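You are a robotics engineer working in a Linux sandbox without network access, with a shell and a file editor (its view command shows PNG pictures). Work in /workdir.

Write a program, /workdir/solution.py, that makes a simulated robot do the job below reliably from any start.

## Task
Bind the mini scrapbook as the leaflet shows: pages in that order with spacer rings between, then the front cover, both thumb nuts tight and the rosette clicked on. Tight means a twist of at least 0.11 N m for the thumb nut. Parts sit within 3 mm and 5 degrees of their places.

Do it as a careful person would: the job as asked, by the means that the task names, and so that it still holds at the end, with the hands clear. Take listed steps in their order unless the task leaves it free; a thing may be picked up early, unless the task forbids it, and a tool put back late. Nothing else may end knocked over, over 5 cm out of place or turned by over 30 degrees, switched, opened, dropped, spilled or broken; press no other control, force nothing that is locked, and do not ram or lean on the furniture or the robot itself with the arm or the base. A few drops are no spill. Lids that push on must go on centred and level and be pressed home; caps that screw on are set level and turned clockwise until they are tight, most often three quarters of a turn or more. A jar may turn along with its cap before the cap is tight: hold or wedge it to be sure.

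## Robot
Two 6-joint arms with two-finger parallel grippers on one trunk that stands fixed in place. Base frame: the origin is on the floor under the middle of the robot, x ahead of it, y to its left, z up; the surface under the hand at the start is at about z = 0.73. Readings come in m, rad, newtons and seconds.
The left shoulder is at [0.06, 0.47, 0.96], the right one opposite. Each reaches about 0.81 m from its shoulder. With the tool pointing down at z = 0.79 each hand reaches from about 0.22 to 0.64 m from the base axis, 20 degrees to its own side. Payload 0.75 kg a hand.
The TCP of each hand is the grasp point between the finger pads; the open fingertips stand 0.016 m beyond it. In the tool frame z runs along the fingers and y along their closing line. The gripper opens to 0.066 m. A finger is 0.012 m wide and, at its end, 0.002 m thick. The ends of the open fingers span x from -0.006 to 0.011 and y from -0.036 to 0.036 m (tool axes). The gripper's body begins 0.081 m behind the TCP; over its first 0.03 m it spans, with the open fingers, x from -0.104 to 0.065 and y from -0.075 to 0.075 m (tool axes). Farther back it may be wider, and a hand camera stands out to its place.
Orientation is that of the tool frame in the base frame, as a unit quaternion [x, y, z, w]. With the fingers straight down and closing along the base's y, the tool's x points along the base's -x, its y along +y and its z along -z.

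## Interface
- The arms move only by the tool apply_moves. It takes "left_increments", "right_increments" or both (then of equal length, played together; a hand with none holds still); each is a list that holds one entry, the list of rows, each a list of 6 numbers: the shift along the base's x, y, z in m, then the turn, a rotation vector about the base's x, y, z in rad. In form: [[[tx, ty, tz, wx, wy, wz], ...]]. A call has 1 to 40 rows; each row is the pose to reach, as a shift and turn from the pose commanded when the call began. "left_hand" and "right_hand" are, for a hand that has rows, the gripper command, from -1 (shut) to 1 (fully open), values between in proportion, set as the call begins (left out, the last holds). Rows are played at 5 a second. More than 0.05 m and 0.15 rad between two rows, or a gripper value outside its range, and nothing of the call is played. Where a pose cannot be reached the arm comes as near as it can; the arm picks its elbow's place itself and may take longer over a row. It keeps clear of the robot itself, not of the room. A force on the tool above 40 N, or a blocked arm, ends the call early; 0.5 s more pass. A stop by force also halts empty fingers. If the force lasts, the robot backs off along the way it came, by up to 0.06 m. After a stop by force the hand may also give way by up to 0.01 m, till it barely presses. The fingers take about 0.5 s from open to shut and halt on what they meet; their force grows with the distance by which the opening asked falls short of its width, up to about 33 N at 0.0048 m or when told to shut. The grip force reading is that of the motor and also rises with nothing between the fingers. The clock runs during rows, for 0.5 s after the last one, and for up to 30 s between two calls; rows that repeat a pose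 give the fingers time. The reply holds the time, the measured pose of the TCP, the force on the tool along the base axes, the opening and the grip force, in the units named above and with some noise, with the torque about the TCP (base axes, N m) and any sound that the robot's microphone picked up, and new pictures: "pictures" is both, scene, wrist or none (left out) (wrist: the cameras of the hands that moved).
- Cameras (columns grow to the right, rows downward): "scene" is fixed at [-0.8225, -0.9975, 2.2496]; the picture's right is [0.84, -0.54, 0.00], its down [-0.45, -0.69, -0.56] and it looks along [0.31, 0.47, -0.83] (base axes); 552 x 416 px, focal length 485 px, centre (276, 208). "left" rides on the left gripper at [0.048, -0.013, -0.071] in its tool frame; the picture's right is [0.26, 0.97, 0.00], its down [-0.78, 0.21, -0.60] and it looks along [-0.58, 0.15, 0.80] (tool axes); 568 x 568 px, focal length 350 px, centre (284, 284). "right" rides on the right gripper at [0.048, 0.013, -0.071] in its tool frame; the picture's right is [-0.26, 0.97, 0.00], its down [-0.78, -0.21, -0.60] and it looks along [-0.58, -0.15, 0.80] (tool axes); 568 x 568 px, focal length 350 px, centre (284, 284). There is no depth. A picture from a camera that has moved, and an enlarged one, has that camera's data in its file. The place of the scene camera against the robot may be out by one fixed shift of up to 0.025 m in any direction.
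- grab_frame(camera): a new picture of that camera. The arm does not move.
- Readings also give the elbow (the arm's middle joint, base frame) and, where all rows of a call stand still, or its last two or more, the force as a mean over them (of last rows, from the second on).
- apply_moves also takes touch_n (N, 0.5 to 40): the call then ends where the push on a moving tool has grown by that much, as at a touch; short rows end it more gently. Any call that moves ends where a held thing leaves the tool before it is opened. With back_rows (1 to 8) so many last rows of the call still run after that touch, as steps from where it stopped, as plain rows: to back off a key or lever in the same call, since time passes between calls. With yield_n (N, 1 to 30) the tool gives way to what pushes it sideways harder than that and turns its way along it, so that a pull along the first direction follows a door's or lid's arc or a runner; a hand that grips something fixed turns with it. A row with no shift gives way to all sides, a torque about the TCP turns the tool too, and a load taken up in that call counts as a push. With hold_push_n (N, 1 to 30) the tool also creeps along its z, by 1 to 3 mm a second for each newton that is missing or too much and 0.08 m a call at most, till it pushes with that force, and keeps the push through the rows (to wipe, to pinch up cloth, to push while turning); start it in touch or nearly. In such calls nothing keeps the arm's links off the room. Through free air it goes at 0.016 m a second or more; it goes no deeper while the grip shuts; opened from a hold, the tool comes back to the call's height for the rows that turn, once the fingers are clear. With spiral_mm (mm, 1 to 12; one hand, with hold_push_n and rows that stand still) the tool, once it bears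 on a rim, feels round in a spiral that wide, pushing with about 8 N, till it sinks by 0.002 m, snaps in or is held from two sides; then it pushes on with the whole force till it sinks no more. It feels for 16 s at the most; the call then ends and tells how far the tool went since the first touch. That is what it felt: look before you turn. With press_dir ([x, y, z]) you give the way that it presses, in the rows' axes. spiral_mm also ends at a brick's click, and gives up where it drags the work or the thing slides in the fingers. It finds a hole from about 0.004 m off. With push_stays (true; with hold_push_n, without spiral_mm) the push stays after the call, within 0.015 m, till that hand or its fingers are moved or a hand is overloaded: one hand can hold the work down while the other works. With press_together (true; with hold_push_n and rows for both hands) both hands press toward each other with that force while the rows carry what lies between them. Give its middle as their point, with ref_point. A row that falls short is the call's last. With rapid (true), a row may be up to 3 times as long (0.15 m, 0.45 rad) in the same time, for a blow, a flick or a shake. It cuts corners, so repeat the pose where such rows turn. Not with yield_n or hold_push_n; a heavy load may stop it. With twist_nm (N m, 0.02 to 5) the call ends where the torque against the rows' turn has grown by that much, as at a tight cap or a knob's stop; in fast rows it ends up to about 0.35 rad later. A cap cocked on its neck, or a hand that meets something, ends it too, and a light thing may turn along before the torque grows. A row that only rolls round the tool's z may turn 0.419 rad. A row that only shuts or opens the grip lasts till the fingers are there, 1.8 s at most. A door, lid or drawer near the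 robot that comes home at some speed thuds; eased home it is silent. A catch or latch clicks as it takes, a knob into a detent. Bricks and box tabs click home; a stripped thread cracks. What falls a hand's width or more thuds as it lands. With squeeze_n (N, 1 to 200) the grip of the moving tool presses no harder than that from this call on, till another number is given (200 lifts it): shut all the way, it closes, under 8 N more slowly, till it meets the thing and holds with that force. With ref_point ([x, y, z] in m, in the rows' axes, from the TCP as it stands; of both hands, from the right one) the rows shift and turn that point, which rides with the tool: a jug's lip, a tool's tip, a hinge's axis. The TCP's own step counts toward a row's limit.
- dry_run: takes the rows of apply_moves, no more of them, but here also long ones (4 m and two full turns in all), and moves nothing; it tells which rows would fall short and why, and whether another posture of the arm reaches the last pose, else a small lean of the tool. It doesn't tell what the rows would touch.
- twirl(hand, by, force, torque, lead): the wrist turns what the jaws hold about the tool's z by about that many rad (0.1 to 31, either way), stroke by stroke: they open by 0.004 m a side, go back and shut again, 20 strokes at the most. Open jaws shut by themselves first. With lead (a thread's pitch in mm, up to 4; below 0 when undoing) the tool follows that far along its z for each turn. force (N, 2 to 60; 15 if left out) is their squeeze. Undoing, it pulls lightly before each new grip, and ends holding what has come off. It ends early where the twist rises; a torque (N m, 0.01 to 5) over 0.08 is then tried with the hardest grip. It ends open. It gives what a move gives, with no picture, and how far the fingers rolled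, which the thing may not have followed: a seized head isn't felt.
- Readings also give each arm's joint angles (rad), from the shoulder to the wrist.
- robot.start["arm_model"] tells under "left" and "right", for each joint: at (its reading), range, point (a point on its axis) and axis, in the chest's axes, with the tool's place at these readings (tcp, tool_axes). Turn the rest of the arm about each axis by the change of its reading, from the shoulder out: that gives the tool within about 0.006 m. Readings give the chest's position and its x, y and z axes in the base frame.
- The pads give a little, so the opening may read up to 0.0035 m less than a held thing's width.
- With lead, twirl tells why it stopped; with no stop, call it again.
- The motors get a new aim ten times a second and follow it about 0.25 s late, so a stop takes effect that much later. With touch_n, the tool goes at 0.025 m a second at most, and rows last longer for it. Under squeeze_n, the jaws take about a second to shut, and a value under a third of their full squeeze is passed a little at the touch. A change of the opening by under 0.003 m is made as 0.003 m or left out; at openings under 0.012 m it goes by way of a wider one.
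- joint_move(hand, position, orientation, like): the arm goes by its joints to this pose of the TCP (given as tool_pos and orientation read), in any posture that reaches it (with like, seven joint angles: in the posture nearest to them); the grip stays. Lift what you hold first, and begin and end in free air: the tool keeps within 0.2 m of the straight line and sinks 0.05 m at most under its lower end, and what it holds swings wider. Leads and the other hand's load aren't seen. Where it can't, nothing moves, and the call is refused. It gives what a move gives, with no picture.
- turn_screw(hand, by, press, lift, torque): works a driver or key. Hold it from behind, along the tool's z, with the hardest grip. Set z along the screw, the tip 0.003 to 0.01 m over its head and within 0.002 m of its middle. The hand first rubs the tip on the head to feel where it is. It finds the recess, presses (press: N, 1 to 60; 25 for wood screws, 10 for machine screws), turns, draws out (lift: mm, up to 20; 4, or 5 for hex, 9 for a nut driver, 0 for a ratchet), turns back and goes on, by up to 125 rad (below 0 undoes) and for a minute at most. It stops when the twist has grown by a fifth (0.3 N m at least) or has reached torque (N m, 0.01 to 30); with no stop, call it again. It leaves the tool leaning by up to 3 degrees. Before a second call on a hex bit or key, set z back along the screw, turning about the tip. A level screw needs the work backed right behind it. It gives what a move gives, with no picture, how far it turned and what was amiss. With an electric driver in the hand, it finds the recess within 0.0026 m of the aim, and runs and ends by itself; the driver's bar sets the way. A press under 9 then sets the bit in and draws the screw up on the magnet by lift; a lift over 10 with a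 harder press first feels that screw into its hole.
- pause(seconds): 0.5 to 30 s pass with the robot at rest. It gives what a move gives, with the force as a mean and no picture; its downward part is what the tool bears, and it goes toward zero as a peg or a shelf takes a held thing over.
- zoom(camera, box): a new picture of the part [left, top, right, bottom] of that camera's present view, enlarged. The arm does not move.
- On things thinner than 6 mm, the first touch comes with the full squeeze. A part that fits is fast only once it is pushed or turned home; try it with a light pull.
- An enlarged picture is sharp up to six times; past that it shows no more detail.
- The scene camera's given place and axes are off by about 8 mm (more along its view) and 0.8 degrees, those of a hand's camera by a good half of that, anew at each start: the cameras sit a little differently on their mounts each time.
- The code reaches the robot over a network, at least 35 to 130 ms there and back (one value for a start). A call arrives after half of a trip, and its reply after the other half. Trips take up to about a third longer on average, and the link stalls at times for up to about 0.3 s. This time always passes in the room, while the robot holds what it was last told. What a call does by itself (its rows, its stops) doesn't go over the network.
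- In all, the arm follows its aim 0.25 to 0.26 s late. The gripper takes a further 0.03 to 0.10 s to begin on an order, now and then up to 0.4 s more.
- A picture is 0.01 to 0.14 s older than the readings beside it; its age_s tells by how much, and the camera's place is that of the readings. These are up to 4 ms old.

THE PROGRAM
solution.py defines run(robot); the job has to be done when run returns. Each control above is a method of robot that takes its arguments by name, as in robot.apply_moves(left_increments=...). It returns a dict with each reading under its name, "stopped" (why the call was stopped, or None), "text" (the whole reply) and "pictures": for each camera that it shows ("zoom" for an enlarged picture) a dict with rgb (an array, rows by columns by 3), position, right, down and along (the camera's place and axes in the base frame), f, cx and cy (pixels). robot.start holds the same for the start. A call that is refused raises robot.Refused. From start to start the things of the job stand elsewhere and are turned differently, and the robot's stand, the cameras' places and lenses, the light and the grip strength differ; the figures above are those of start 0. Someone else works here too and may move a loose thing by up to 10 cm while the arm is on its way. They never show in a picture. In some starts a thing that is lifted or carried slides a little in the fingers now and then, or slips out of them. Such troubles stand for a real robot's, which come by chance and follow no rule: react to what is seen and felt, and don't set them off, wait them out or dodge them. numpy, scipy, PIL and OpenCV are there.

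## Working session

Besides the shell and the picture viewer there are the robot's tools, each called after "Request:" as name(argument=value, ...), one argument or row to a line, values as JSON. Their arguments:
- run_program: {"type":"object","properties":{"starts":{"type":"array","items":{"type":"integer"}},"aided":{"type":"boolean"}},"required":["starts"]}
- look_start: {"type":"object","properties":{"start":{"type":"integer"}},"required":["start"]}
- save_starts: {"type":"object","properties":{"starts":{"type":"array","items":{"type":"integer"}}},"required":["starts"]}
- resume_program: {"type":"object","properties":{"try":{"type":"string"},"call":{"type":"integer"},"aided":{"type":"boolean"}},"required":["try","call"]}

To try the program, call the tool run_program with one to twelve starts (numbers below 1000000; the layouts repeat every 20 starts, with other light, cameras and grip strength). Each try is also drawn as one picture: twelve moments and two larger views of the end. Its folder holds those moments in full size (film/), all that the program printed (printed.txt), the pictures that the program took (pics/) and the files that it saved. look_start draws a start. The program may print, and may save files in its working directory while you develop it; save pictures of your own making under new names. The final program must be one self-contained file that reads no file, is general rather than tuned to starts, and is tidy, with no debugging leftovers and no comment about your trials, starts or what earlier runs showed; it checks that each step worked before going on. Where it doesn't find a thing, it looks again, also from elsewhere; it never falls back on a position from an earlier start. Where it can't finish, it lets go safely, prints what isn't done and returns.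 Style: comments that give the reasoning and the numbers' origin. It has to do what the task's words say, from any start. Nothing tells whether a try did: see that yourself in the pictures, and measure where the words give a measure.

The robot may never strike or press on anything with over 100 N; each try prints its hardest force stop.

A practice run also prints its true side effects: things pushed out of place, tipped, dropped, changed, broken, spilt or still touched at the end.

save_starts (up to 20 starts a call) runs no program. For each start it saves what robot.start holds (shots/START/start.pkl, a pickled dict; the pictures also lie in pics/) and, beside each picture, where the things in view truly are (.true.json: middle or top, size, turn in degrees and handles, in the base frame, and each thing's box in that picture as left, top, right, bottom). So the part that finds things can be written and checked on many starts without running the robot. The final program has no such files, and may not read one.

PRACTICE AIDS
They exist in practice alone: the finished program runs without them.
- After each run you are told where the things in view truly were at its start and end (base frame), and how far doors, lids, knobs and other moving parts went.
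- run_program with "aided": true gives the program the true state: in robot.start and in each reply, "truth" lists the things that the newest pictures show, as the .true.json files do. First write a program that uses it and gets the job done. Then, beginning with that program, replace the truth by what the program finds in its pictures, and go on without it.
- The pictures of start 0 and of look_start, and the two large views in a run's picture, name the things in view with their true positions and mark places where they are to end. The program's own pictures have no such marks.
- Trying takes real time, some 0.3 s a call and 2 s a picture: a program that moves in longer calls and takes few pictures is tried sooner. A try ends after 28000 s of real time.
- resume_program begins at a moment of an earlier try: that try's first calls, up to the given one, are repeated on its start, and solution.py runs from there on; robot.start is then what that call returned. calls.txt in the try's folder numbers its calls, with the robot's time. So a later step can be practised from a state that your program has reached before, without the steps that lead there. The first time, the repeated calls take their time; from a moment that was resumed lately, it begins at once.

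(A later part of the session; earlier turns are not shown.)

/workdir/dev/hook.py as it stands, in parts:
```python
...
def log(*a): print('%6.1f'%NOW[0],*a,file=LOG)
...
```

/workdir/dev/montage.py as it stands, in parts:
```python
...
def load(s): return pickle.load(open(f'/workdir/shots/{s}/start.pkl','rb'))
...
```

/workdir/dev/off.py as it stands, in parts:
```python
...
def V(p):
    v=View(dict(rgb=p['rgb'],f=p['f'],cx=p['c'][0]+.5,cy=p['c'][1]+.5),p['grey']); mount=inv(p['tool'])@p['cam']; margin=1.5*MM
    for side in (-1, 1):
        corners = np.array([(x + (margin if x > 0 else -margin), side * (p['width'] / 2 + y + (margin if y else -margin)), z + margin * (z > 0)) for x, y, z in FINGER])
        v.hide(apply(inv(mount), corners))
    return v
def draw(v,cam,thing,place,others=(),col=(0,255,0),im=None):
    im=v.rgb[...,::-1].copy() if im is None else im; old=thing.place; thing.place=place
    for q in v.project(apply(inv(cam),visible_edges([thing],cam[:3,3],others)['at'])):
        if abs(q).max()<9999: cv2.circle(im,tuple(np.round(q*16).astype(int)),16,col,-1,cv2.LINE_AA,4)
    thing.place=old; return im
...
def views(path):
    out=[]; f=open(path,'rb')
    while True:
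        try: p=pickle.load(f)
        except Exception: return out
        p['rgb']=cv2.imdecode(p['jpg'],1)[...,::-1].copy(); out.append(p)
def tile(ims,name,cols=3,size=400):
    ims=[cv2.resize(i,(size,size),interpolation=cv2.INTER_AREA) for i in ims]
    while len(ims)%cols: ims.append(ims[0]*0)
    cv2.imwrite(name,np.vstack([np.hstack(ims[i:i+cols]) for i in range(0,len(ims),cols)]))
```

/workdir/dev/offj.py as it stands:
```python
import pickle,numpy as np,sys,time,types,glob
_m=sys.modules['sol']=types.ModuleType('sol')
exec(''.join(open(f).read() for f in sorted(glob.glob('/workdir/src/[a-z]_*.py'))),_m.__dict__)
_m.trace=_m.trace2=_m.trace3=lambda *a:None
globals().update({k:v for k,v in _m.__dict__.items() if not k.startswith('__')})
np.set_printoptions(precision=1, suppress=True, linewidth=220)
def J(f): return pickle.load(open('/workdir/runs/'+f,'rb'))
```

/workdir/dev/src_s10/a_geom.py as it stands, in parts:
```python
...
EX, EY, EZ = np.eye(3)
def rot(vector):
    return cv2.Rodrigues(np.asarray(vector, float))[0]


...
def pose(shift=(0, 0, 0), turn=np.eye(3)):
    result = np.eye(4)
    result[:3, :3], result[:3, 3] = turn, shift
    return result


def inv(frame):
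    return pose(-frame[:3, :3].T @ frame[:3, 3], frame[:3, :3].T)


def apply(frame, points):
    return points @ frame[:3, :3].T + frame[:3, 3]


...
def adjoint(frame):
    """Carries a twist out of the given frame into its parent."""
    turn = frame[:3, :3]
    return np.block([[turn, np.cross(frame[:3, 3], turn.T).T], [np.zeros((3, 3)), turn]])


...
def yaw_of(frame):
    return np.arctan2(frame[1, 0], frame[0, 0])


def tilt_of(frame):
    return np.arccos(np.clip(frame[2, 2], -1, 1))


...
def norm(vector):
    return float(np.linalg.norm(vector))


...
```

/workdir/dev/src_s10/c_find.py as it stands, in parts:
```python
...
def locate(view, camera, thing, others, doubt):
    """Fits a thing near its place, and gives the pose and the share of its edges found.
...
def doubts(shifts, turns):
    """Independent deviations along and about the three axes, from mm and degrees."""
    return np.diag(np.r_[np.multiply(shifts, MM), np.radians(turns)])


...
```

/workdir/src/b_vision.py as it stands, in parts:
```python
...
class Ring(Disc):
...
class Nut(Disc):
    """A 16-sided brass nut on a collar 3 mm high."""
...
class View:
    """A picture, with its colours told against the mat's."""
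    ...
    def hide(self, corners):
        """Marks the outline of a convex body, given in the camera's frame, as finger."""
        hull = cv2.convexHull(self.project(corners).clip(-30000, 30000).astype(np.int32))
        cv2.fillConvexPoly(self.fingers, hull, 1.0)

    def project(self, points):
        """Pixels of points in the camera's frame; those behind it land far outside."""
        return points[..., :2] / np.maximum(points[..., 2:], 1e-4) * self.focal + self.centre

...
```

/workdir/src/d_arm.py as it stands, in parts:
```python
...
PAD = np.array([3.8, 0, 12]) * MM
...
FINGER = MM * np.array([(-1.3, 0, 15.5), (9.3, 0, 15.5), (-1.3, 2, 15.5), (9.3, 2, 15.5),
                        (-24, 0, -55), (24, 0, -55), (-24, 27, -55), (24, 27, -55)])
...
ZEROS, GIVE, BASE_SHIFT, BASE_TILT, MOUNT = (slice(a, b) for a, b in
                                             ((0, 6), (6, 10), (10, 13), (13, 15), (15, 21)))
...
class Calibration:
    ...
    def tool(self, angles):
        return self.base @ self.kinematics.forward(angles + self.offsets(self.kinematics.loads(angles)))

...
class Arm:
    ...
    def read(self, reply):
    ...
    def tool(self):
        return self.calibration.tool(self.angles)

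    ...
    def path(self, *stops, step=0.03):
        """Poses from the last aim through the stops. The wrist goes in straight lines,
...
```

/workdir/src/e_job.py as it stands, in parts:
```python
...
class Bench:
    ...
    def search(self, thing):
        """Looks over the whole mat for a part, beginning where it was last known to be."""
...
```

```bash
cd /workdir && sed -n "150,176p" runs/043_start289/log.txt | cut -c1-150; echo; n=$(grep -n -E "tighten False" runs/043_start295/log.txt | head -1 | cut -d: -f1); sed -n "$((n-26)),$((n+4))p" runs/043_start295/log.txt | grep -v -E "desc|PIC|width" | cut -c1-170
```

```text
 133.2 PIC 27
 133.2    r see spacer ring 0.97 [ 0.1  0.2 -0.1] 0.2
 133.2 > take right spacer ring  
 133.2    r desc [ 2.3  1.5 34.5] 0.0 [1.5 1.5 3.4] w 35.8 lead 1.3 []
 134.2    r desc [-0.2  0.2 27.1] 0.1 [1.7 1.8 3.5] w 35.8 lead 0.6 []
 135.6    r desc [ 0.4 -0.5 15.2] -0.1 [0.5 1.1 2.5] w 35.8 lead 0.6 []
 136.8    r desc [-0.8 -1.3  3.8] -0.2 [-1.1  0.3  3.1] w 35.8 lead -0.5 []
 137.8    r desc [-0.9 -1.7  1.8] -0.1 [-1.4 -0.2  3.5] w 35.8 lead -0.1 []
 138.5    r desc [-1.  -1.2  0.4] -0.3 [-0.2 -1.   4.2] w 35.8 lead -0.4 []
 139.7   width 0.0 -> 13.2 force 31.8
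 139.7 TRUTH ring(381,-392,761|-40|8)
 139.7 PIC 28
 139.7    r see spacer ring 0.68 [ 7.3 -1.5  0.1] 12.4
 141.4 < take True
 141.4 > thread right
 145.0 TRUTH ring(539,-27,842|23|2)
 145.0 PIC 29
 145.0    r see spacer ring 0.57 [-0.  -0.1 -0.1] 6.6
 145.0    r see back cover 0.97 [-0.3 -0.1  0.1] 0.0
 145.0    r desc [-1.  -2.  25.7] 0.2 [-13.4 -11.5   1. ] w 13.2 lead -10.2 []
 146.1    r desc [ 1.9  1.3 25.4] 0.1 [3.7 2.7 3.8] w 13.2 lead -8.3 []
 146.8    r desc [ 1.1  1.3 23.4] 0.1 [3.7 2.5 3. ] w 13.2 lead -6.8 []
 147.6    r desc [-1.  -0.3 16.8] 0.1 [-5.3 -4.3  1.8] w 13.2 lead -9.9 []
 148.6    r desc [-2.  -1.1 10.8] 0.1 [-11.5 -10.5   0.7] w 13.2 lead -9.9 []
 149.3    r desc [-2.  -1.2  8.5] 0.1 [-12.1 -12.5   1.4] w 13.2 lead -9.5 []
 150.1    r desc [0.9 0.7 8.8] -0.0 [-6.7 -6.7  2.3] w 13.2 lead -7.9 []
 150.9    r desc [1.4 1.4 8.1] 0.0 [-0.8 -1.3  3.4] w 13.2 lead -6.2 []

1197.4 turn -0.3 0.6 z-0.6 az -56 lean 24 w 16.8 g 33 tw -0.03 e [-3  3  5  5  1 -8] [(508, 31, 804, -124, 0), (546, 32, 804, -150, 0)]
1198.8  back -0.9 0.6 z-2.1 az -27 lean 24 w 27.7 g 0 tw 0.08 e [  2  -7 -18  -7   7   9] [(508, 31, 804, -124, 0), (546, 31, 804, -150, 0)]
1201.1 turn -0.8 1.5 z-2.1 az -50 lean 23 w 16.0 g 33 tw -0.03 e [ 0 -1  7  2 -1 -2] [(509, 31, 805, -124, 1), (547, 32, 804, -164, 1)]
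1202.6  back 1.2 1.4 z-0.0 az -22 lean 25 w 27.7 g 0 tw -0.01 e [  4  -8 -11  -3   7   8] [(509, 31, 804, -124, 0), (547, 31, 804, -165, 0)]
1204.7 turn 0.3 0.8 z-0.3 az -44 lean 23 w 16.4 g 33 tw -0.04 e [-2 -1  9  8 -4 -8] [(508, 31, 804, -124, 0), (546, 31, 804, 171, 0)]
1206.0  back 2.8 0.1 z1.5 az -38 lean 23 w 27.7 g 0 tw -0.01 e [  1 -17   5  -1  -9   2] [(508, 31, 804, -124, 0), (546, 31, 804, 171, 0)]
1208.1 turn 2.2 0.8 z1.2 az -61 lean 25 w 15.6 g 33 tw -0.05 e [ -2   0  11   2   8 -10] [(508, 31, 804, -124, 0), (546, 32, 804, 143, 0)]
1209.5  back -1.6 -0.2 z-2.8 az -33 lean 23 w 27.7 g 0 tw 0.01 e [  1  -9 -16  -6   8  10] [(508, 31, 804, -124, 0), (546, 31, 804, 143, 0)]
1211.6 turn -2.0 0.2 z-3.1 az -56 lean 23 w 16.8 g 33 tw -0.05 e [-2 -4 12  8 -8 -7] [(508, 31, 804, -124, 0), (546, 31, 804, 120, 0)]
1213.1  back -1.0 -0.4 z-1.5 az -27 lean 24 w 27.7 g 0 tw -0.01 e [  0  -9 -15   0   6  -1] [(508, 31, 804, -124, 0), (546, 31, 804, 120, 0)]
1215.2 turn -1.3 0.2 z-2.5 az -50 lean 23 w 16.0 g 33 tw 0.02 e [ 0 -3  7  1 -2 -8] [(508, 31, 804, -123, 0), (546, 31, 804, 107, 0)]
1216.8  back 0.0 0.3 z0.7 az -22 lean 25 w 27.7 g 0 tw 0.02 e [  1 -11  -5  -2  -2   7] [(508, 31, 804, -123, 0), (546, 31, 804, 107, 0)]
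1219.7 turn 0.3 0.6 z0.1 az -44 lean 23 w 16.8 g 33 tw 0.09 e [  0  -3  10   3  -4 -12] [(508, 31, 804, -124, 0), (546, 32, 804, 86, 0)]
1221.1  back 0.6 0.1 z-3.3 az -39 lean 23 w 27.7 g 0 tw 0.01 e [  3 -14 -19  -7   8   7] [(508, 31, 804, -124, 0), (546, 31, 804, 86, 0)]
1223.6 turn -0.5 -0.1 z-3.6 az -61 lean 25 w 16.4 g 33 tw 0.02 e [ -3  -5   5   6   5 -11] [(507, 31, 804, -123, 0), (545, 32, 804, 62, 0)]
1225.0  back -2.3 0.1 z-2.6 az -33 lean 23 w 27.3 g 0 tw 0.01 e [  1 -11 -19  -3   4   6] [(508, 31, 804, -123, 0), (546, 31, 804, 61, 0)]
1227.8 TEXT stopped in row 6 (left hand): the torque grew by the amount asked; the commanded pose is now the measured one
1228.7 turn -1.9 0.2 z-3.1 az -54 lean 23 w 16.0 g 33 tw 0.05 e [ -1 -16  -6   3   0  -5] [(508, 31, 804, -124, 0), (546, 31, 804, 59, 0)]
1230.1  back -1.5 0.3 z-1.2 az -33 lean 23 w 27.7 g 0 tw 0.03 e [  2 -11 -17  -5   3   5] [(508, 31, 804, -124, 0), (546, 32, 804, 59, 0)]
1232.5 turn -1.3 0.5 z-1.9 az -55 lean 23 w 16.0 g 33 tw 0.16 e [  0  -3   3   4   0 -15] [(508, 31, 804, -124, 0), (546, 31, 804, 58, 0)]
1234.0  back 1.0 -1.0 z0.8 az -33 lean 23 w 27.7 g 0 tw 0.00 e [  2 -12 -13  -7   9   9] [(508, 31, 804, -124, 0), (546, 31, 804, 58, 0)]
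1236.8 turn -0.2 0.4 z-1.0 az -55 lean 24 w 16.0 g 33 tw 0.11 e [ -1  -4   5   3   1 -15] [(508, 31, 804, -124, 0), (546, 31, 804, 57, 0)]
1238.5  back -0.8 0.7 z-1.1 az -27 lean 24 w 27.7 g 0 tw 0.00 e [  3  -9 -23  -5  10   5] [(508, 31, 804, -124, 0), (546, 31, 804, 57, 0)]
1240.9 turn -1.4 0.7 z-2.3 az -50 lean 23 w 16.0 g 33 tw -0.04 e [ 0 -4  1  5  1 -5] [(508, 31, 804, -124, 0), (546, 32, 804, 56, 0)]
1242.4  back 1.3 -0.5 z2.9 az -22 lean 25 w 28.1 g 0 tw 0.02 e [  3 -12  -6  -8   1  10] [(508, 31, 804, -124, 0), (546, 32, 804, 56, 0)]
1244.8 turn 1.3 0.1 z1.0 az -44 lean 23 w 16.8 g 33 tw 0.03 e [-1 -5  6  4  1 -7] [(508, 31, 804, -124, 0), (546, 31, 804, 55, 0)]
1244.8 < tighten False
1246.1 > seated left thumb nut
1249.0 TRUTH page(527,-25,755|-90|0) page(527,-24,773|-89|0) page(528,-25,791|-89|0) cover(528,-25,799|-89|0) nut(508,31,804|-124|0) nut(546,31,804|55|0)
```

```bash
cd /workdir && cat > dev/rings.py <<'E'
import sys,re,numpy as np
S={'take':[],'hover':[],'in':[]}; N=0
for f in sys.argv[1:]:
    L=open(f).read().split('\n'); ph=None; rec=[]; 
    for l in L:
        b=l[7:]
        if b.startswith('> take'): ph='take'; rec=[]; name=b.split()[3]; t0=l[:6]; pic=[]
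        if b.startswith('> thread'): ph='hover'
        if ph and ' sink ' in b and ph=='hover': ph='in'
        if ph and b.startswith('PIC'): pic.append(int(b.split()[1]))
        m=re.search(r'see (spacer ring|thumb nut) (\S+) (\[.*\]) (\S+)',b)
        if m and ph: rec.append((ph,float(m.group(2)),re.sub(r'\s+',' ',m.group(3)),m.group(4))); S[ph].append(float(m.group(2)))
        if b.startswith(('< thread','< take False')):
            if name in('spacer','thumb'):
                N+=1
                if min([r[1] for r in rec]+[1])<.75 or 'False' in b: print(f.split('/')[1],t0,name,b[2:],pic,' '.join('%s %.2f %s %s;'%r for r in rec)[:330])
            ph=None
print(N,{k:np.percentile(v,[1,5,25,50]).round(2).tolist() for k,v in S.items()})
E
python3 dev/rings.py runs/043_*/log.txt runs/036_*/log.txt runs/037_*/log.txt
```

```text
043_start280  105.4 spacer thread True [26, 27, 28, 29, 30] take 0.54 [-0.1 0. -0. ] 0.5; hover 0.74 [-0. 0. -0.1] 0.5; in 0.87 [-0. 0. -0.] 0.2; in 0.74 [ 0. -0. -0.] 0.4; in 0.79 [-0. -0. 0.] 0.3;
043_start280  275.4 spacer thread True [50, 51, 52, 53, 54] take 0.72 [-0.5 0. -0. ] 0.4; hover 0.74 [-0. 0.1 0.2] 0.3; in 0.80 [-0. 0. -0.] 0.1; in 0.80 [-0. -0. 0.] 0.5; in 0.80 [ 0. 0. -0.] 0.1;
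043_start280  376.3 spacer thread True [64, 65, 66] take 0.55 [ 0.5 -0. -0. ] 0.1; hover 0.86 [-0.1 0.2 0.5] 0.7; in 0.86 [ 0. 0. -0.] 0.5;
043_start280  515.6 spacer thread True [84, 85, 86, 87, 88] take 0.92 [-0.5 -0. -0. ] 0.1; hover 0.73 [-0. 0. -0.] 0.4; in 0.86 [-0. -0. -0.] 0.9; in 0.86 [-0. 0. 0.] 0.5; in 0.86 [ 0. -0. -0.] 0.6;
043_start280  598.2 spacer thread True [96, 97, 98] take 0.75 [ 0.1 0.1 -0. ] 0.5; hover 0.88 [ 0.1 0.1 -2.5] 1.0; in 0.74 [0. 0. 0.] 2.5;
043_start281  206.1 spacer thread True [41, 42, 43, 44, 45] take 0.70 [ 0. -0. 0.] 0.5; hover 0.80 [-0. 0. -0.] 0.2; in 1.00 [-0. 0. -0.] 0.7; in 0.93 [-0. 0.1 -0. ] 0.5; in 1.00 [ 0. -0. 0.] 0.5;
043_start281  350.7 spacer thread True [63, 64, 65] take 0.34 [ 0.1 -0.1 -0. ] 0.7; hover 0.86 [-0.1 -0.3 0.4] 0.9; in 0.88 [-0.1 0.3 -0.9] 1.6;
043_start281  415.8 spacer thread True [73, 74, 75] take 0.29 [-0.1 -0. 0. ] 0.2; hover 0.86 [ 0. 0. -0.1] 0.2; in 0.88 [-0. -0. -0.] 0.5;
043_start282  206.1 spacer thread True [43, 44, 45] take 0.61 [ 0.2 -0.1 -0. ] 0.2; hover 0.81 [-0. 0. -0.] 1.1; in 1.00 [ 0. -0.1 0.1] 0.5;
043_start282  336.6 spacer thread True [63, 64, 65] take 0.50 [-0.4 -0.2 -0. ] 0.5; hover 0.81 [-0. -0.1 -0.4] 0.6; in 1.00 [ 0. -0. 0.1] 0.6;
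043_start282  399.6 spacer thread True [73, 74, 75] take 0.68 [ 0.1 -0.2 -0. ] 0.3; hover 1.00 [-0. 0. -0.1] 0.7; in 1.00 [-0. -0.1 0.1] 0.1;
043_start282  524.2 spacer thread True [93, 94, 95] take 0.55 [-0.3 -0.3 -0. ] 0.5; hover 0.93 [-0. -0.1 -0.4] 1.1; in 0.93 [ 0. -0. 0.] 0.4;
043_start283  211.6 spacer thread True [43, 44, 45] take 0.43 [ 0.2 -0. 0. ] 0.1; hover 0.80 [-0. -0.1 0.6] 0.5; in 0.68 [ 0. -0.1 0. ] 0.5;
043_start283  342.8 spacer thread True [63, 64, 65] take 0.78 [ 0.3 -0. -0. ] 0.1; hover 0.80 [-0. 0. -0.1] 0.6; in 0.74 [-0. -0. -0.] 0.3;
043_start283  403.9 spacer thread True [73, 74, 75] take 0.73 [ 0.4 -0.2 0. ] 0.2; hover 0.94 [-0. 0. -0.] 0.5; in 0.94 [-0. -0. -0.] 0.5;
043_start283  526.9 spacer thread True [93, 94, 95] take 0.48 [-0.2 -0.2 -0. ] 0.3; hover 0.88 [-0. -0.1 -0.2] 0.3; in 0.86 [-0. -0. 0.] 0.3;
043_start284  376.4 spacer thread True [66, 67, 68] take 0.48 [-0.2 -0. -0. ] 0.2; hover 0.68 [-0. -0.1 0.6] 0.7; in 0.74 [0. 0. 0.1] 0.5;
043_start284  511.6 spacer thread True [88, 89, 90] take 0.58 [-0.2 -0. -0. ] 0.4; hover 0.74 [-0. -0. 0.2] 0.7; in 0.68 [0. 0.3 0.1] 0.5;
043_start286  125.2 spacer thread True [27, 28, 29] take 0.89 [0.7 0.1 0. ] 0.2; hover 0.78 [-0. 0. 0.1] 0.5; in 0.74 [ 0. -0. -0.] 0.6;
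043_start286  481.2 spacer thread True [79, 80, 81] take 0.61 [0.1 0.1 0. ] 0.6; hover 0.91 [-0. -0. 0.] 1.0; in 1.00 [ 0. 0. -0.] 0.3;
043_start286  580.4 spacer thread True [94, 95, 96, 97, 98] take 0.51 [-0.4 -0.3 -0. ] 0.4; hover 0.89 [-0. -0.3 -0.3] 0.2; in 0.95 [ 0. -0. -0.] 0.6; in 0.89 [-0. 0. -0.] 0.2; in 0.88 [ 0. -0. -0.] 0.4;
043_start287  146.6 spacer thread True [33, 34, 35] take 0.31 [ 0.3 -0.4 -0. ] 0.3; hover 0.62 [-0. -0.4 0.6] 0.5; in 0.54 [-0. -0.3 -0.1] 0.2;
043_start287  213.7 spacer thread True [44, 45, 46] take 0.23 [ 0.1 -0.2 -0. ] 0.6; hover 0.88 [-0. -0.2 0.1] 0.5; in 0.67 [ 0. -0.1 0. ] 0.4;
043_start287  363.8 spacer thread True [67, 68, 69] take 0.27 [-0.6 -0.2 0. ] 0.8; hover 0.75 [-0. -0.1 -0.9] 0.6; in 0.81 [0. 0. 0.] 0.5;
043_start287  427.7 spacer thread True [77, 78, 79] take 0.35 [ 0.1 -0.5 -0. ] 0.4; hover 0.62 [-0. -0.4 0.2] 0.1; in 0.54 [-0. -0.1 -0. ] 0.7;
043_start287  565.1 spacer thread True [99, 100, 101, 102, 103] take 0.46 [ 0.2 -0.8 0.1] 22.8; hover 0.56 [-0. -0.3 -0.1] 0.5; in 0.56 [-0. -0.3 -0.2] 0.4; in 0.56 [-0. -0.2 -0.1] 0.1; in 0.56 [-0. -0.4 -0.1] 0.7;
043_start287  769.8 thumb thread True [120, 121] take 0.73 [-0.1 -0.2 -0. ] 0.3; hover 1.00 [-0.1 0.1 -0.1] 0.8;
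043_start289  133.2 spacer thread True [28, 29, 30] take 0.68 [ 7.3 -1.5 0.1] 12.4; hover 0.57 [-0. -0.1 -0.1] 6.6; in 0.68 [-0. -0.1 -0.1] 7.3;
043_start289  215.4 spacer thread True [42, 43, 44] take 0.85 [ 0.3 -0. 0. ] 0.2; hover 0.73 [ 0. 0. -0.] 0.2; in 0.93 [-0. 0. 0.] 0.5;
043_start289  281.9 spacer thread True [52, 53, 54] take 0.90 [0.2 0. 0. ] 0.7; hover 0.80 [ 0. 0. -0.9] 0.3; in 0.73 [-0. 0. -0.] 0.5;
043_start289  316.3 spacer thread True [57, 58, 59] take 0.68 [ 1.5 -0.1 0. ] 0.5; hover 1.00 [ 0. 0. -0.] 0.3; in 1.00 [-0. -0. 0.] 0.7;
043_start289  426.1 spacer thread True [74, 75, 76] take 0.88 [0.5 0. 0. ] 0.2; hover 0.86 [-0. 0. -0.] 0.1; in 0.72 [ 0. -0. 0.] 0.8;
043_start289  491.3 spacer thread True [84, 85, 86] take 0.65 [-0.4 -0.1 0. ] 0.4; hover 0.68 [ 0. -0. -0.] 0.4; in 0.81 [ 0. 0. -0.] 0.7;
043_start289  622.4 spacer thread True [104, 105, 106] take 0.30 [ 0.4 -0.1 0. ] 0.3; hover 0.74 [-0. -0.1 0.3] 0.4; in 0.80 [ 0. 0. -0.] 0.5;
043_start295  111.0 spacer thread True [29, 30, 31, 32] take 0.58 [ 0.1 -0.1 0.4] 8.9; hover 0.75 [ 0.3 -0.2 0.4] 8.6; hover 0.54 [ 0. 0. -0.] 4.7; in 0.61 [0. 0. 0.] 5.2;
043_start295  146.9 spacer thread True [35, 36, 37] take 0.79 [ 0.7 -0.1 0. ] 0.3; hover 0.49 [ 0.1 -0.2 0.5] 0.4; in 0.49 [ 0. -0.2 0.5] 0.7;
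043_start295  216.8 spacer thread True [45, 46, 47] take 0.57 [ 0. -0.4 0. ] 0.3; hover 0.80 [-0. -0.4 0.1] 0.5; in 0.61 [ 0. 0. -0.] 0.2;
043_start295  252.4 spacer thread True [50, 51, 52, 53, 54] take 0.45 [-0.8 0.2 -0. ] 0.4; hover 0.50 [ 0. -0. -0.5] 0.4; in 0.56 [-0. -0. -0.5] 1.1; in 0.50 [ 0. -0. -0.5] 0.1; in 0.42 [ 0. -0. -0.5] 0.5;
043_start295  342.1 spacer thread True [62, 63, 64] take 0.37 [-0. 0.1 -0. ] 0.6; hover 0.50 [-0. -0.1 0. ] 0.6; in 0.50 [-0. -0.1 0. ] 0.5;
043_start295  375.3 spacer thread True [67, 68, 69, 70, 71, 72] take 0.50 [ 1. -0. -0.1] 3.5; hover 0.61 [-0.4 -0.4 0.8] 4.1; hover 0.61 [-0. -0. -0.] 0.5; in 0.81 [0.1 0. 0.1] 2.0; in 0.55 [ 0. -0. 0.1] 0.5; in 0.61 [-0.1 0. -0.1] 1.5;
043_start295  451.5 spacer thread True [80, 81, 82] take 0.60 [-0.5 -0.2 0. ] 0.2; hover 0.61 [ 0. -0.1 -0.4] 0.2; in 0.55 [-0. 0. -0.] 0.4;
043_start295  486.9 spacer thread False [85, 86, 87, 88, 89, 90] take 0.20 [ 1. -0.1 -0.1] 4.7; hover 0.50 [-0.3 0.5 1.1] 3.2; in 0.50 [-0.3 0.2 1.1] 2.2; in 0.50 [-0.4 0.5 1.1] 3.3; in 0.50 [-0.4 0.6 1.1] 2.6; in 0.50 [-0.3 0.4 1.2] 3.1;
043_start295  540.2 spacer thread True [92, 93, 94] take 0.75 [ 1.3 -0.2 -0. ] 0.6; hover 0.69 [-0. -0.1 -0.1] 0.8; in 0.69 [-0. -0. -0.] 0.7;
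043_start295  614.6 spacer thread True [102, 103, 104] take 0.26 [0.8 0.1 0. ] 0.3; hover 0.44 [0.1 0.1 0.8] 0.8; in 0.10 [-0.1 -0. -4.7] 0.4;
043_start295  646.6 spacer thread True [107, 108, 109] take 0.52 [-0.1 0. 0. ] 0.1; hover 0.69 [ 0. -0.1 0. ] 0.3; in 0.55 [-0. 0. -0.] 1.2;
043_start296  132.2 spacer thread True [31, 32, 33] take 0.79 [ 0.3 -0. -0. ] 0.3; hover 0.61 [-0. 0. -0.] 0.3; in 0.61 [ 0. 0. -0.] 0.4;
043_start296  198.3 spacer thread True [41, 42, 43] take 0.28 [ 0.2 -0. 0. ] 0.4; hover 0.48 [ 0. -0. 0.1] 0.4; in 0.48 [ 0. -0. 0.1] 0.8;
043_start296  297.9 spacer thread True [56, 57, 58] take 0.98 [-0. -0. 0.] 0.2; hover 0.68 [-0. 0. -0.] 0.7; in 0.93 [ 0. -0. 0.] 0.5;
043_start296  331.1 spacer thread True [61, 62, 63] take 0.63 [ 0. -0. 0.] 0.2; hover 0.68 [-0. 0. -0.] 0.1; in 0.53 [ 0. 0. -0.] 0.1;
043_start296  397.1 spacer thread True [71, 72, 73] take 0.52 [ 0.1 -0.1 0. ] 0.1; hover 0.55 [ 0. -0.2 0.1] 0.1; in 0.69 [ 0. -0.2 0.1] 0.1;
043_start296  530.8 spacer thread True [93, 94, 95] take 0.28 [-0.4 -0.2 0. ] 0.1; hover 0.69 [ 0. -0.1 -0.3] 0.4; in 0.69 [-0. 0. -0.] 1.0;
043_start298   99.4 spacer thread True [26, 27, 28, 29, 30, 31, 32] take 0.92 [-0.9 0.3 -0. ] 0.5; hover 0.81 [-0. 0.1 0. ] 0.4; in 0.86 [-0.1 0. 0. ] 0.4; in 0.72 [-0.1 0. 0.1] 1.1; in 0.74 [ 0. -0. -0.] 0.6; in 0.74 [-0. 0. 0.] 0.5; in 0.74 [ 0. 0.1 -0. ] 0.4;
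043_start298  154.7 spacer thread True [35, 36, 37] take 0.45 [-0.1 -0.2 -0. ] 0.1; hover 0.87 [-0. -0.1 -0.2] 0.2; in 0.93 [ 0. -0. 0.] 0.5;
043_start298  226.7 spacer thread True [45, 46, 47] take 0.50 [-0.3 -0.2 0. ] 0.3; hover 0.86 [-0. -0.1 -0.4] 0.2; in 0.80 [ 0. -0.2 0.1] 0.4;
043_start298  379.5 spacer thread True [66, 67, 68, 69, 70] take 0.52 [ 0.7 -0.1 0. ] 0.4; hover 0.87 [-0. -0.2 0.8] 1.3; in 0.87 [-0. 0. -0.] 0.4; in 0.87 [-0. 0. -0.] 0.3; in 0.93 [ 0. -0.1 0.1] 0.2;
043_start298  504.8 spacer thread False [85, 86, 87, 88, 89, 90] take 0.91 [-0.2 0.1 0. ] 0.2; hover 0.88 [0. 0.1 0. ] 0.5; in 0.94 [-3.8 0.7 1.8] 15.2; in 0.98 [ 0. -0.3 -0. ] 0.6; in 0.90 [-0. -0. -0.] 1.7; in 0.81 [-2.6 -0.2 -1.4] 13.8;
043_start298  673.1 spacer thread True [112, 113, 114, 115, 116] take 0.70 [-0.1 -0.1 -0. ] 0.4; hover 1.00 [-0. -0. 0.1] 0.4; in 1.00 [-0. -0. 0.] 0.5; in 0.87 [-0. 0.1 -0. ] 0.3; in 0.93 [ 0. -0. 0.] 0.2;
135 {'take': [0.24, 0.3, 0.62, 0.84], 'hover': [0.46, 0.55, 0.8, 0.89], 'in': [0.48, 0.54, 0.8, 0.9]}
```

```bash
cd /workdir && cat > dev/t65.py <<'E'
exec(open('/workdir/dev/off.py').read())
def get(run,idx):
    f=open(f'/workdir/runs/{run}/views.pkl','rb'); out={}
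    for n in range(max(idx)+1):
        p=pickle.load(f)
        if n in idx: p['rgb']=cv2.imdecode(p['jpg'],1)[...,::-1].copy(); out[n]=p
    return [out[i] for i in idx]
if __name__=='__main__':
  ims=[]
  for run,idx in (('043_start295',(85,86,103,104)),('043_start287',(99,100)),('043_start289',(28,29,30)),('043_start296',(42,)),('043_start281',(63,73))):
    for p in get(run,idx):
        v=V(p); R=Ring(p['tool']@p['held']); im=(v.image*130).clip(0,255).astype(np.uint8)[...,::-1].copy()
        im[cv2.morphologyEx(v.fingers,cv2.MORPH_GRADIENT,np.ones((2,2)))>0]=(255,0,0)
        im=draw(v,p['cam'],R,R.place,im=im); c=v.project(apply(inv(p['cam']),apply(R.place,.003*EZ))); h=v.focal*.016/.09
        ims.append(cv2.getRectSubPix(im,(int(2*h),int(2*h)),tuple(map(float,c))))
  tile(ims,'/tmp/a.png',4,330)
E
python3 dev/t65.py
```

```text
(no output)
```

View /tmp/a.png

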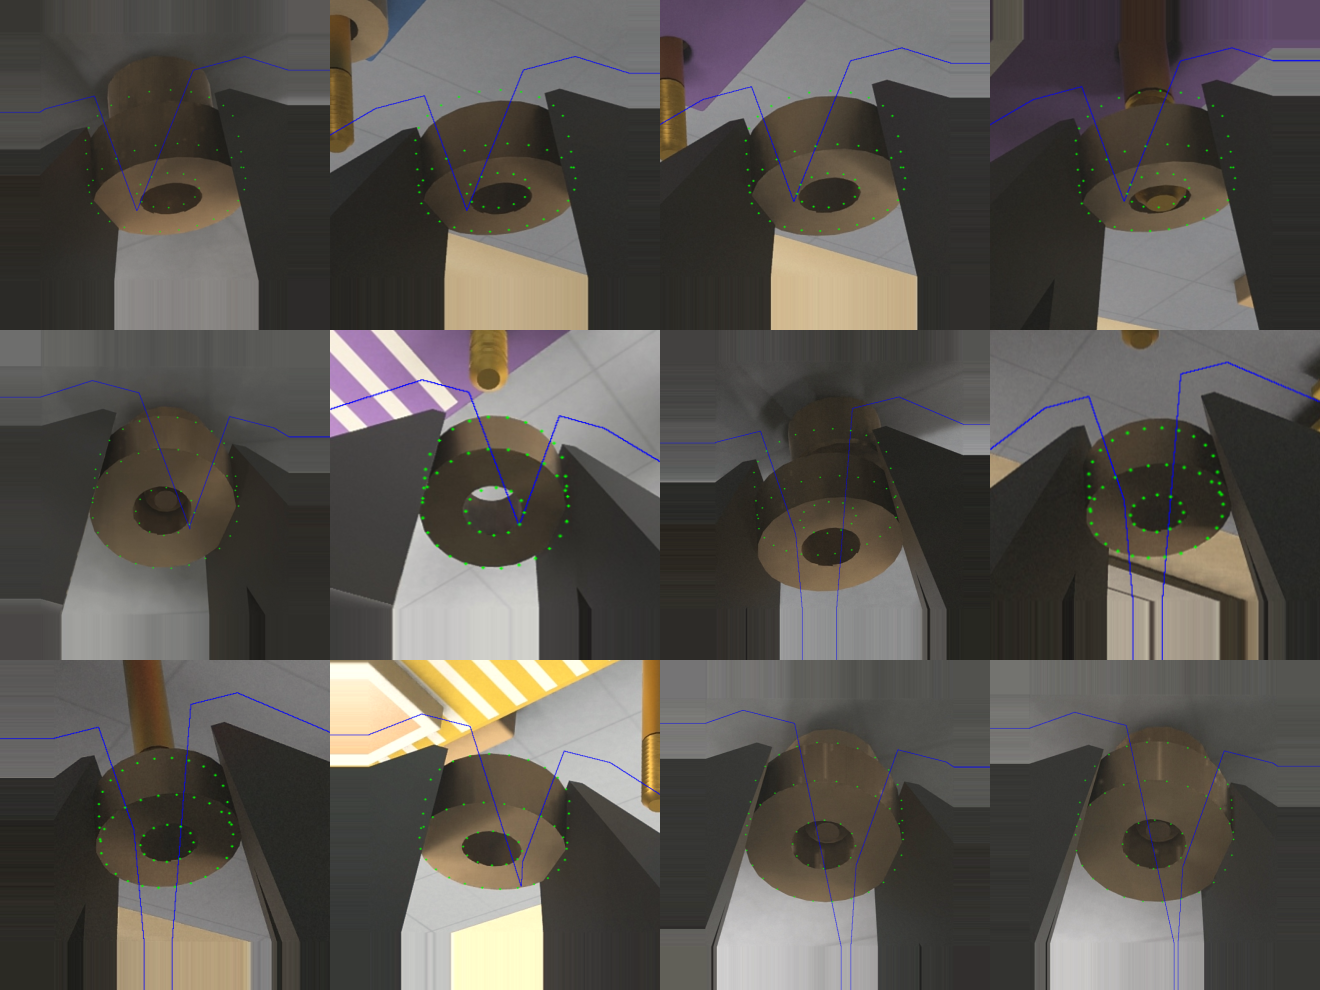

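```bash
cd /workdir && cat > dev/t66.py <<'E'
__name__='x'; exec(open('/workdir/dev/t65.py').read())
def V2(p,width,margin):
    v=View(dict(rgb=p['rgb'],f=p['f'],cx=p['c'][0]+.5,cy=p['c'][1]+.5),p['grey']); mount=inv(p['tool'])@p['cam']
    for side in (-1, 1):
        corners = np.array([(x + (margin if x > 0 else -margin), side * (width / 2 + y + (margin if y else -margin)), z + margin * (z > 0)) for x, y, z in FINGER])
        v.hide(apply(inv(mount), corners))
    return v
if sys.argv[0].endswith('t66.py'):
  ims=[]
  for run,idx in (('043_start295',(86,)),('043_start287',(100,)),('043_start289',(30,)),('043_start296',(42,)),('043_start281',(63,)),('043_start298',(86,)),('043_start280',(27,)),('043_start283',(44,))):
    job=J(run+'/job.pkl') if 0 else None
    for p in get(run,idx):
        v=V2(p,.015,0); R=Ring(p['tool']@p['held']); im=(v.image*150).clip(0,255).astype(np.uint8)[...,::-1].copy()
        im[cv2.morphologyEx(v.fingers,cv2.MORPH_GRADIENT,np.ones((3,3)))>0]=(255,80,0)
        ims.append(im); print(p['side'],(inv(p['tool'])@p['cam'])[:3,3]*1e3)
  tile(ims,'/tmp/a.png',4,330)
E
python3 dev/t66.py; python3 - <<'E'
exec(open('/workdir/dev/offj.py').read())
for s in (295,287,289,296,281):
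    job=J(f'043_start{s}/job.pkl'); print([np.sqrt(np.diag(a.calibration.covariance)[MOUNT][:3])*1e3 for a in job.arms])
E
```

```text
right [ 42.7  16.  -67. ]
left [ 46.3 -16.8 -75.8]
right [ 52.7  12.8 -73.3]
left [ 47.  -16.7 -71. ]
left [ 45.5 -13.8 -66.4]
right [ 46.2  11.  -66.9]
right [ 53.7  16.  -75.9]
left [ 41.3 -11.9 -65.9]
[array([0.2, 0.2, 0.2]), array([0.2, 0.2, 0.2])]
[array([0.3, 0.2, 0.2]), array([0.2, 0.2, 0.2])]
[array([0.2, 0.2, 0.2]), array([0.2, 0.2, 0.2])]
[array([0.3, 0.2, 0.2]), array([0.2, 0.2, 0.2])]
[array([0.2, 0.2, 0.2]), array([0.2, 0.2, 0.2])]
```

View /tmp/a.png

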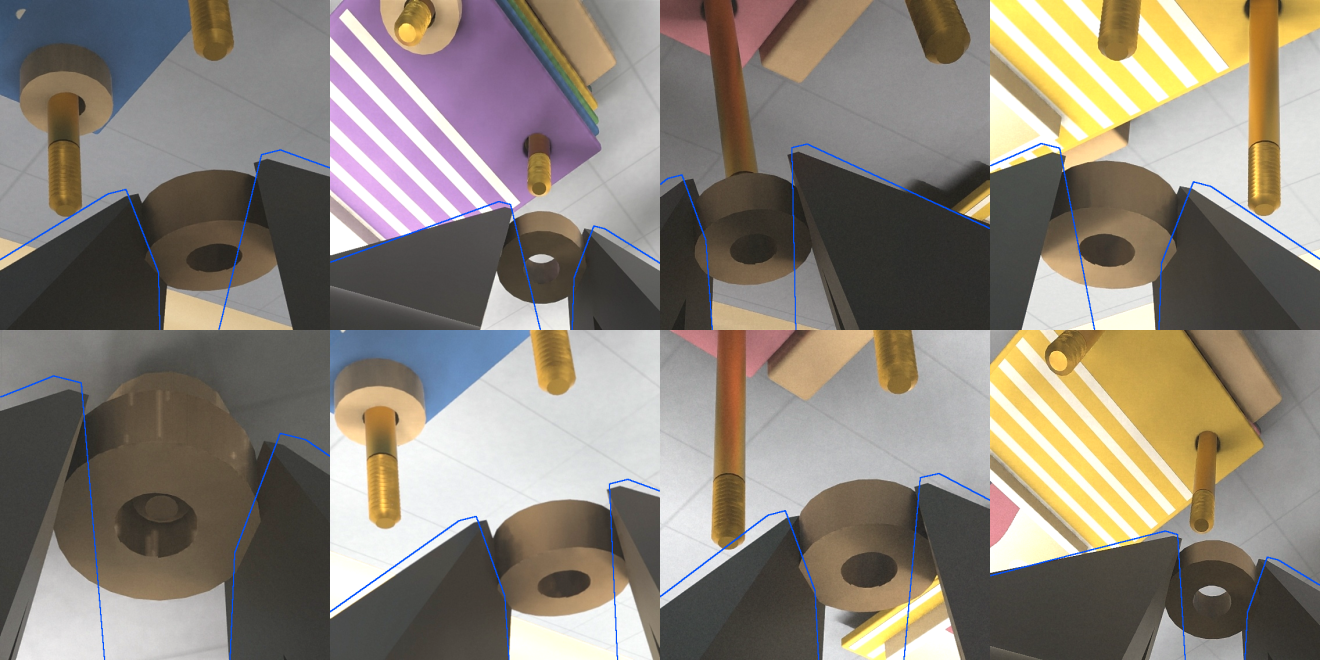

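```bash
cd /workdir && cat > dev/t67.py <<'E'
__name__='x'; exec(open('/workdir/dev/t65.py').read())
import re,os
if not os.path.exists('/tmp/held.pkl'):
    out=[]
    for f in sorted(glob.glob('runs/043_*/log.txt')):
        ph=None; want={}; n=0
        for l in open(f):
            b=l[7:]
            if b.startswith('> take'): ph='take'; n+=1
            if b.startswith('> thread'): ph='hover'
            if ph=='hover' and ' sink ' in b: ph='in'
            if b.startswith('PIC'): pic=int(b.split()[1])
            m=re.search(r'see (spacer ring|thumb nut) (\S+)',b)
            if m and ph: want[pic]=(ph,m.group(1),float(m.group(2)),n)
            if b.startswith(('< thread','< take False')): ph=None
        if want:
            for i,p in zip(want,get(f.split('/')[1],list(want))):
                del p['rgb']; p['what']=want[i]; p['id']=(f[14:17],i); out.append(p)
    pickle.dump(out,open('/tmp/held.pkl','wb'))
H=pickle.load(open('/tmp/held.pkl','rb'))
def V3(p,width,margin,d):
    v=View(dict(rgb=cv2.imdecode(p['jpg'],1)[...,::-1].copy(),f=p['f'],cx=p['c'][0]+.5,cy=p['c'][1]+.5),p['grey']); mount=inv(p['tool'])@p['cam']
    Fg=FINGER.copy(); Fg[5,1]=d; Fg[4,1]=d/2
    for side in (-1, 1):
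        v.hide(apply(inv(mount), np.array([(x + (margin if x > 0 else -margin), side * (width / 2 + y + (margin if y>1e-3 and y!=d and y!=d/2 else -margin)), z + margin * (z > 0)) for x, y, z in Fg])))
    return v
def meas(p,v,held=None):
    part=Ring(None) if p['what'][1][0]=='s' else Nut(); tool=p['tool']; resting=p['what'][0]=='take'
    pads = pose(apply(tool, PAD), rot(yaw_of(tool @ pose(turn=rot(np.pi / 2 * EZ))) * EZ))
    slip = doubts((0.3, 2, 2), (4, 0.5, 0.5))[:, [1, 3, 2, 0, 4, 5] if resting else [2, 3, 1, 0, 4, 5]]; slip[:,2]=0
    part.place=guess=tool@(p['held'] if held is None else held)
    place,s=locate(v,p['cam'],part,[],adjoint(inv(guess)@pads)@slip)
    return place,s,part
if sys.argv[0].endswith('t67.py'):
  print(len(H))
  for name,mk in (('old',lambda p,w:V3(p,p['width'],.0015,0)),('new.5',lambda p,w:V3(p,w,.0005,.005)),('new.8',lambda p,w:V3(p,w,.0008,.005))):
    S={}; odd=[]; t=time.time()
    for p in H:
        w=.015 if p['what'][1][0]=='s' else .0178
        place,s,part=meas(p,mk(p,w)); S.setdefault(p['what'][0],[]).append(s); d=tw(p['tool']@p['held'],place)
        if name=='new.5' and (s<.7 or norm(d[:3])>1.5 or np.degrees(tilt_of(place))>5): odd.append('%s %s %s %.2f->%.2f %s t%.0f'%(*p['id'],p['what'][0],p['what'][2],s,d[:3],np.degrees(tilt_of(place))))
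    print(name,{k:np.percentile(v,[1,5,25,50]).round(2).tolist() for k,v in S.items()},'%.0fs'%(time.time()-t)); print('\n'.join(odd[:24]))
E
python3 dev/t67.py
```

```text
443
old {'take': [0.27, 0.34, 0.66, 0.84], 'hover': [0.5, 0.61, 0.8, 0.88], 'in': [0.44, 0.5, 0.8, 0.9]} 34s

new.5 {'take': [0.72, 0.78, 0.87, 0.92], 'hover': [0.77, 0.83, 0.9, 0.93], 'in': [0.79, 0.86, 0.9, 0.94]} 19s
280 97 hover 0.88->1.00 [ 0.1  0.1 -2.5] t1
289 28 take 0.68->0.69 [ 7.5 -1.1  0.1] t13
289 29 hover 0.57->0.62 [ 0.   0.3 -0.1] t7
289 30 in 0.68->0.63 [ 0.   0.3 -0.1] t8
289 37 take 0.83->0.81 [-5.   0.2 -0. ] t2
289 57 take 0.68->0.95 [ 1.5 -0.   0. ] t1
295 29 take 0.58->0.97 [ 0.2 -0.1  0.5] t9
295 30 hover 0.75->1.00 [ 0.3 -0.1  0.5] t9
295 32 in 0.61->0.93 [0.  0.1 0. ] t5
295 104 in 0.10->0.99 [-1.   0.1  1.2] t7
298 87 in 0.94->0.88 [-4.   0.3  2. ] t16
298 109 in 0.87->0.89 [-1.6  0.2  0.7] t9
new.8 {'take': [0.76, 0.78, 0.87, 0.92], 'hover': [0.79, 0.82, 0.9, 0.93], 'in': [0.81, 0.86, 0.91, 0.94]} 19s
```

```bash
cd /workdir && python3 - <<'E'
import re,glob,numpy as np
S={}
for f in glob.glob('runs/043_*/log.txt')+glob.glob('runs/03[67]_*/log.txt'):
    ph=None
    for l in open(f):
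        b=l[7:]
        if b.startswith(('> pick','> take','> thread','> seated','> search')): ph=b.split()[1]
        m=re.search(r'see (spacer ring|thumb nut|rosette|stud|back cover|\w+ page|front cover) (\S+)',b)
        if m and ph: S.setdefault((m.group(1).split()[-1] if 'back' not in m.group(1) else 'back',ph),[]).append(float(m.group(2)))
for k in sorted(S): print(k,len(S[k]),np.percentile(S[k],[0,1,5,25,50]).round(2))
E
cat > dev/t68.py <<'E'
exec(open('/workdir/dev/t67.py').read())
G={p['id']:p for p in H}
held=G['289',28]['held']
for i in (29,30):
    p=G['289',i]; place,s,_=meas(p,V3(p,.015,.0007,.005),held); print(s,tw(p['tool']@held,place),place[:3,3]*1e3+(483,-70,748-0)+np.array([0,0,3]))
E
python3 dev/t68.py
```

```text
('back', 'seated') 600 [0.   0.   0.   0.85 0.91]
('back', 'thread') 1154 [0.   0.   0.   0.78 0.88]
('cover', 'pick') 45 [0.87 0.87 0.88 0.91 0.92]
('cover', 'seated') 59 [0.76 0.77 0.77 0.8  0.85]
('cover', 'take') 11 [0.87 0.87 0.88 0.9  0.91]
('cover', 'thread') 68 [0.79 0.8  0.81 0.84 0.86]
('nut', 'search') 179 [0.   0.   0.19 0.91 0.95]
('nut', 'seated') 57 [0.92 0.92 0.94 0.96 0.97]
('nut', 'take') 22 [0.73 0.75 0.82 0.91 1.  ]
('nut', 'thread') 66 [0.68 0.68 0.79 0.94 0.96]
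('page', 'pick') 233 [0.11 0.88 0.92 0.97 1.  ]
('page', 'search') 16 [0.87 0.87 0.88 0.96 1.  ]
('page', 'seated') 156 [0.79 0.83 0.85 0.88 0.91]
('page', 'take') 55 [0.9  0.91 0.92 0.93 0.98]
('page', 'thread') 325 [0.77 0.8  0.83 0.87 0.9 ]
('ring', 'pick') 465 [0.12 0.22 0.44 0.85 0.97]
('ring', 'search') 2 [0.96 0.96 0.96 0.96 0.97]
('ring', 'seated') 289 [0.09 0.72 0.84 0.88 0.91]
('ring', 'take') 113 [0.2  0.23 0.29 0.57 0.79]
('ring', 'thread') 695 [0.1  0.44 0.54 0.8  0.89]
('rosette', 'search') 98 [0.   0.   0.15 0.66 0.96]
('rosette', 'seated') 39 [0.23 0.24 0.27 0.4  0.98]
('rosette', 'thread') 58 [0.04 0.08 0.17 0.65 0.87]
('stud', 'thread') 58 [0.   0.   0.   0.35 0.68]
0.9312714776632303 [-0.4 -0.1  4.4 -1.  -7.7  0.1] [540.  -26.  841.9]
0.9209621993127147 [-0.4 -0.1  4.4 -1.2 -7.8  0.1] [541.2 -23.5 811.2]
```

```bash
cd /workdir && python3 - <<'E'
s=open('dev/t67.py').read()
a=s.index("for name,mk in"); b=s.index("\n",a)
s=s[:a]+"for name,mk in (('r.35',lambda p,w:V3(p,p['width'],.00035,.005)),('r.45d6',lambda p,w:V3(p,p['width'],.00045,.006)),('r0',lambda p,w:V3(p,p['width'],0,.005))):"+s[b:]
open('dev/t67.py','w').write(s)
E
python3 dev/t67.py
cat > dev/t69.py <<'E'
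exec(open('/workdir/dev/t67.py').read())
ims=[]
for p in H[5::55][:8]:
    v=V3(p,p['width'],.00045,.006); im=(v.image*150).clip(0,255).astype(np.uint8)[...,::-1].copy()
    im[cv2.morphologyEx(v.fingers,cv2.MORPH_GRADIENT,np.ones((3,3)))>0]=(255,80,0); ims.append(im)
tile(ims,'/tmp/a.png',4,280)
E
python3 dev/t69.py
```

```text
443
r.35 {'take': [0.75, 0.78, 0.86, 0.92], 'hover': [0.78, 0.82, 0.89, 0.92], 'in': [0.78, 0.85, 0.9, 0.95]} 20s

r.45d6 {'take': [0.74, 0.78, 0.86, 0.92], 'hover': [0.77, 0.82, 0.89, 0.93], 'in': [0.78, 0.85, 0.9, 0.95]} 21s

r0 {'take': [0.76, 0.79, 0.87, 0.92], 'hover': [0.79, 0.83, 0.9, 0.93], 'in': [0.79, 0.86, 0.9, 0.95]} 20s
```

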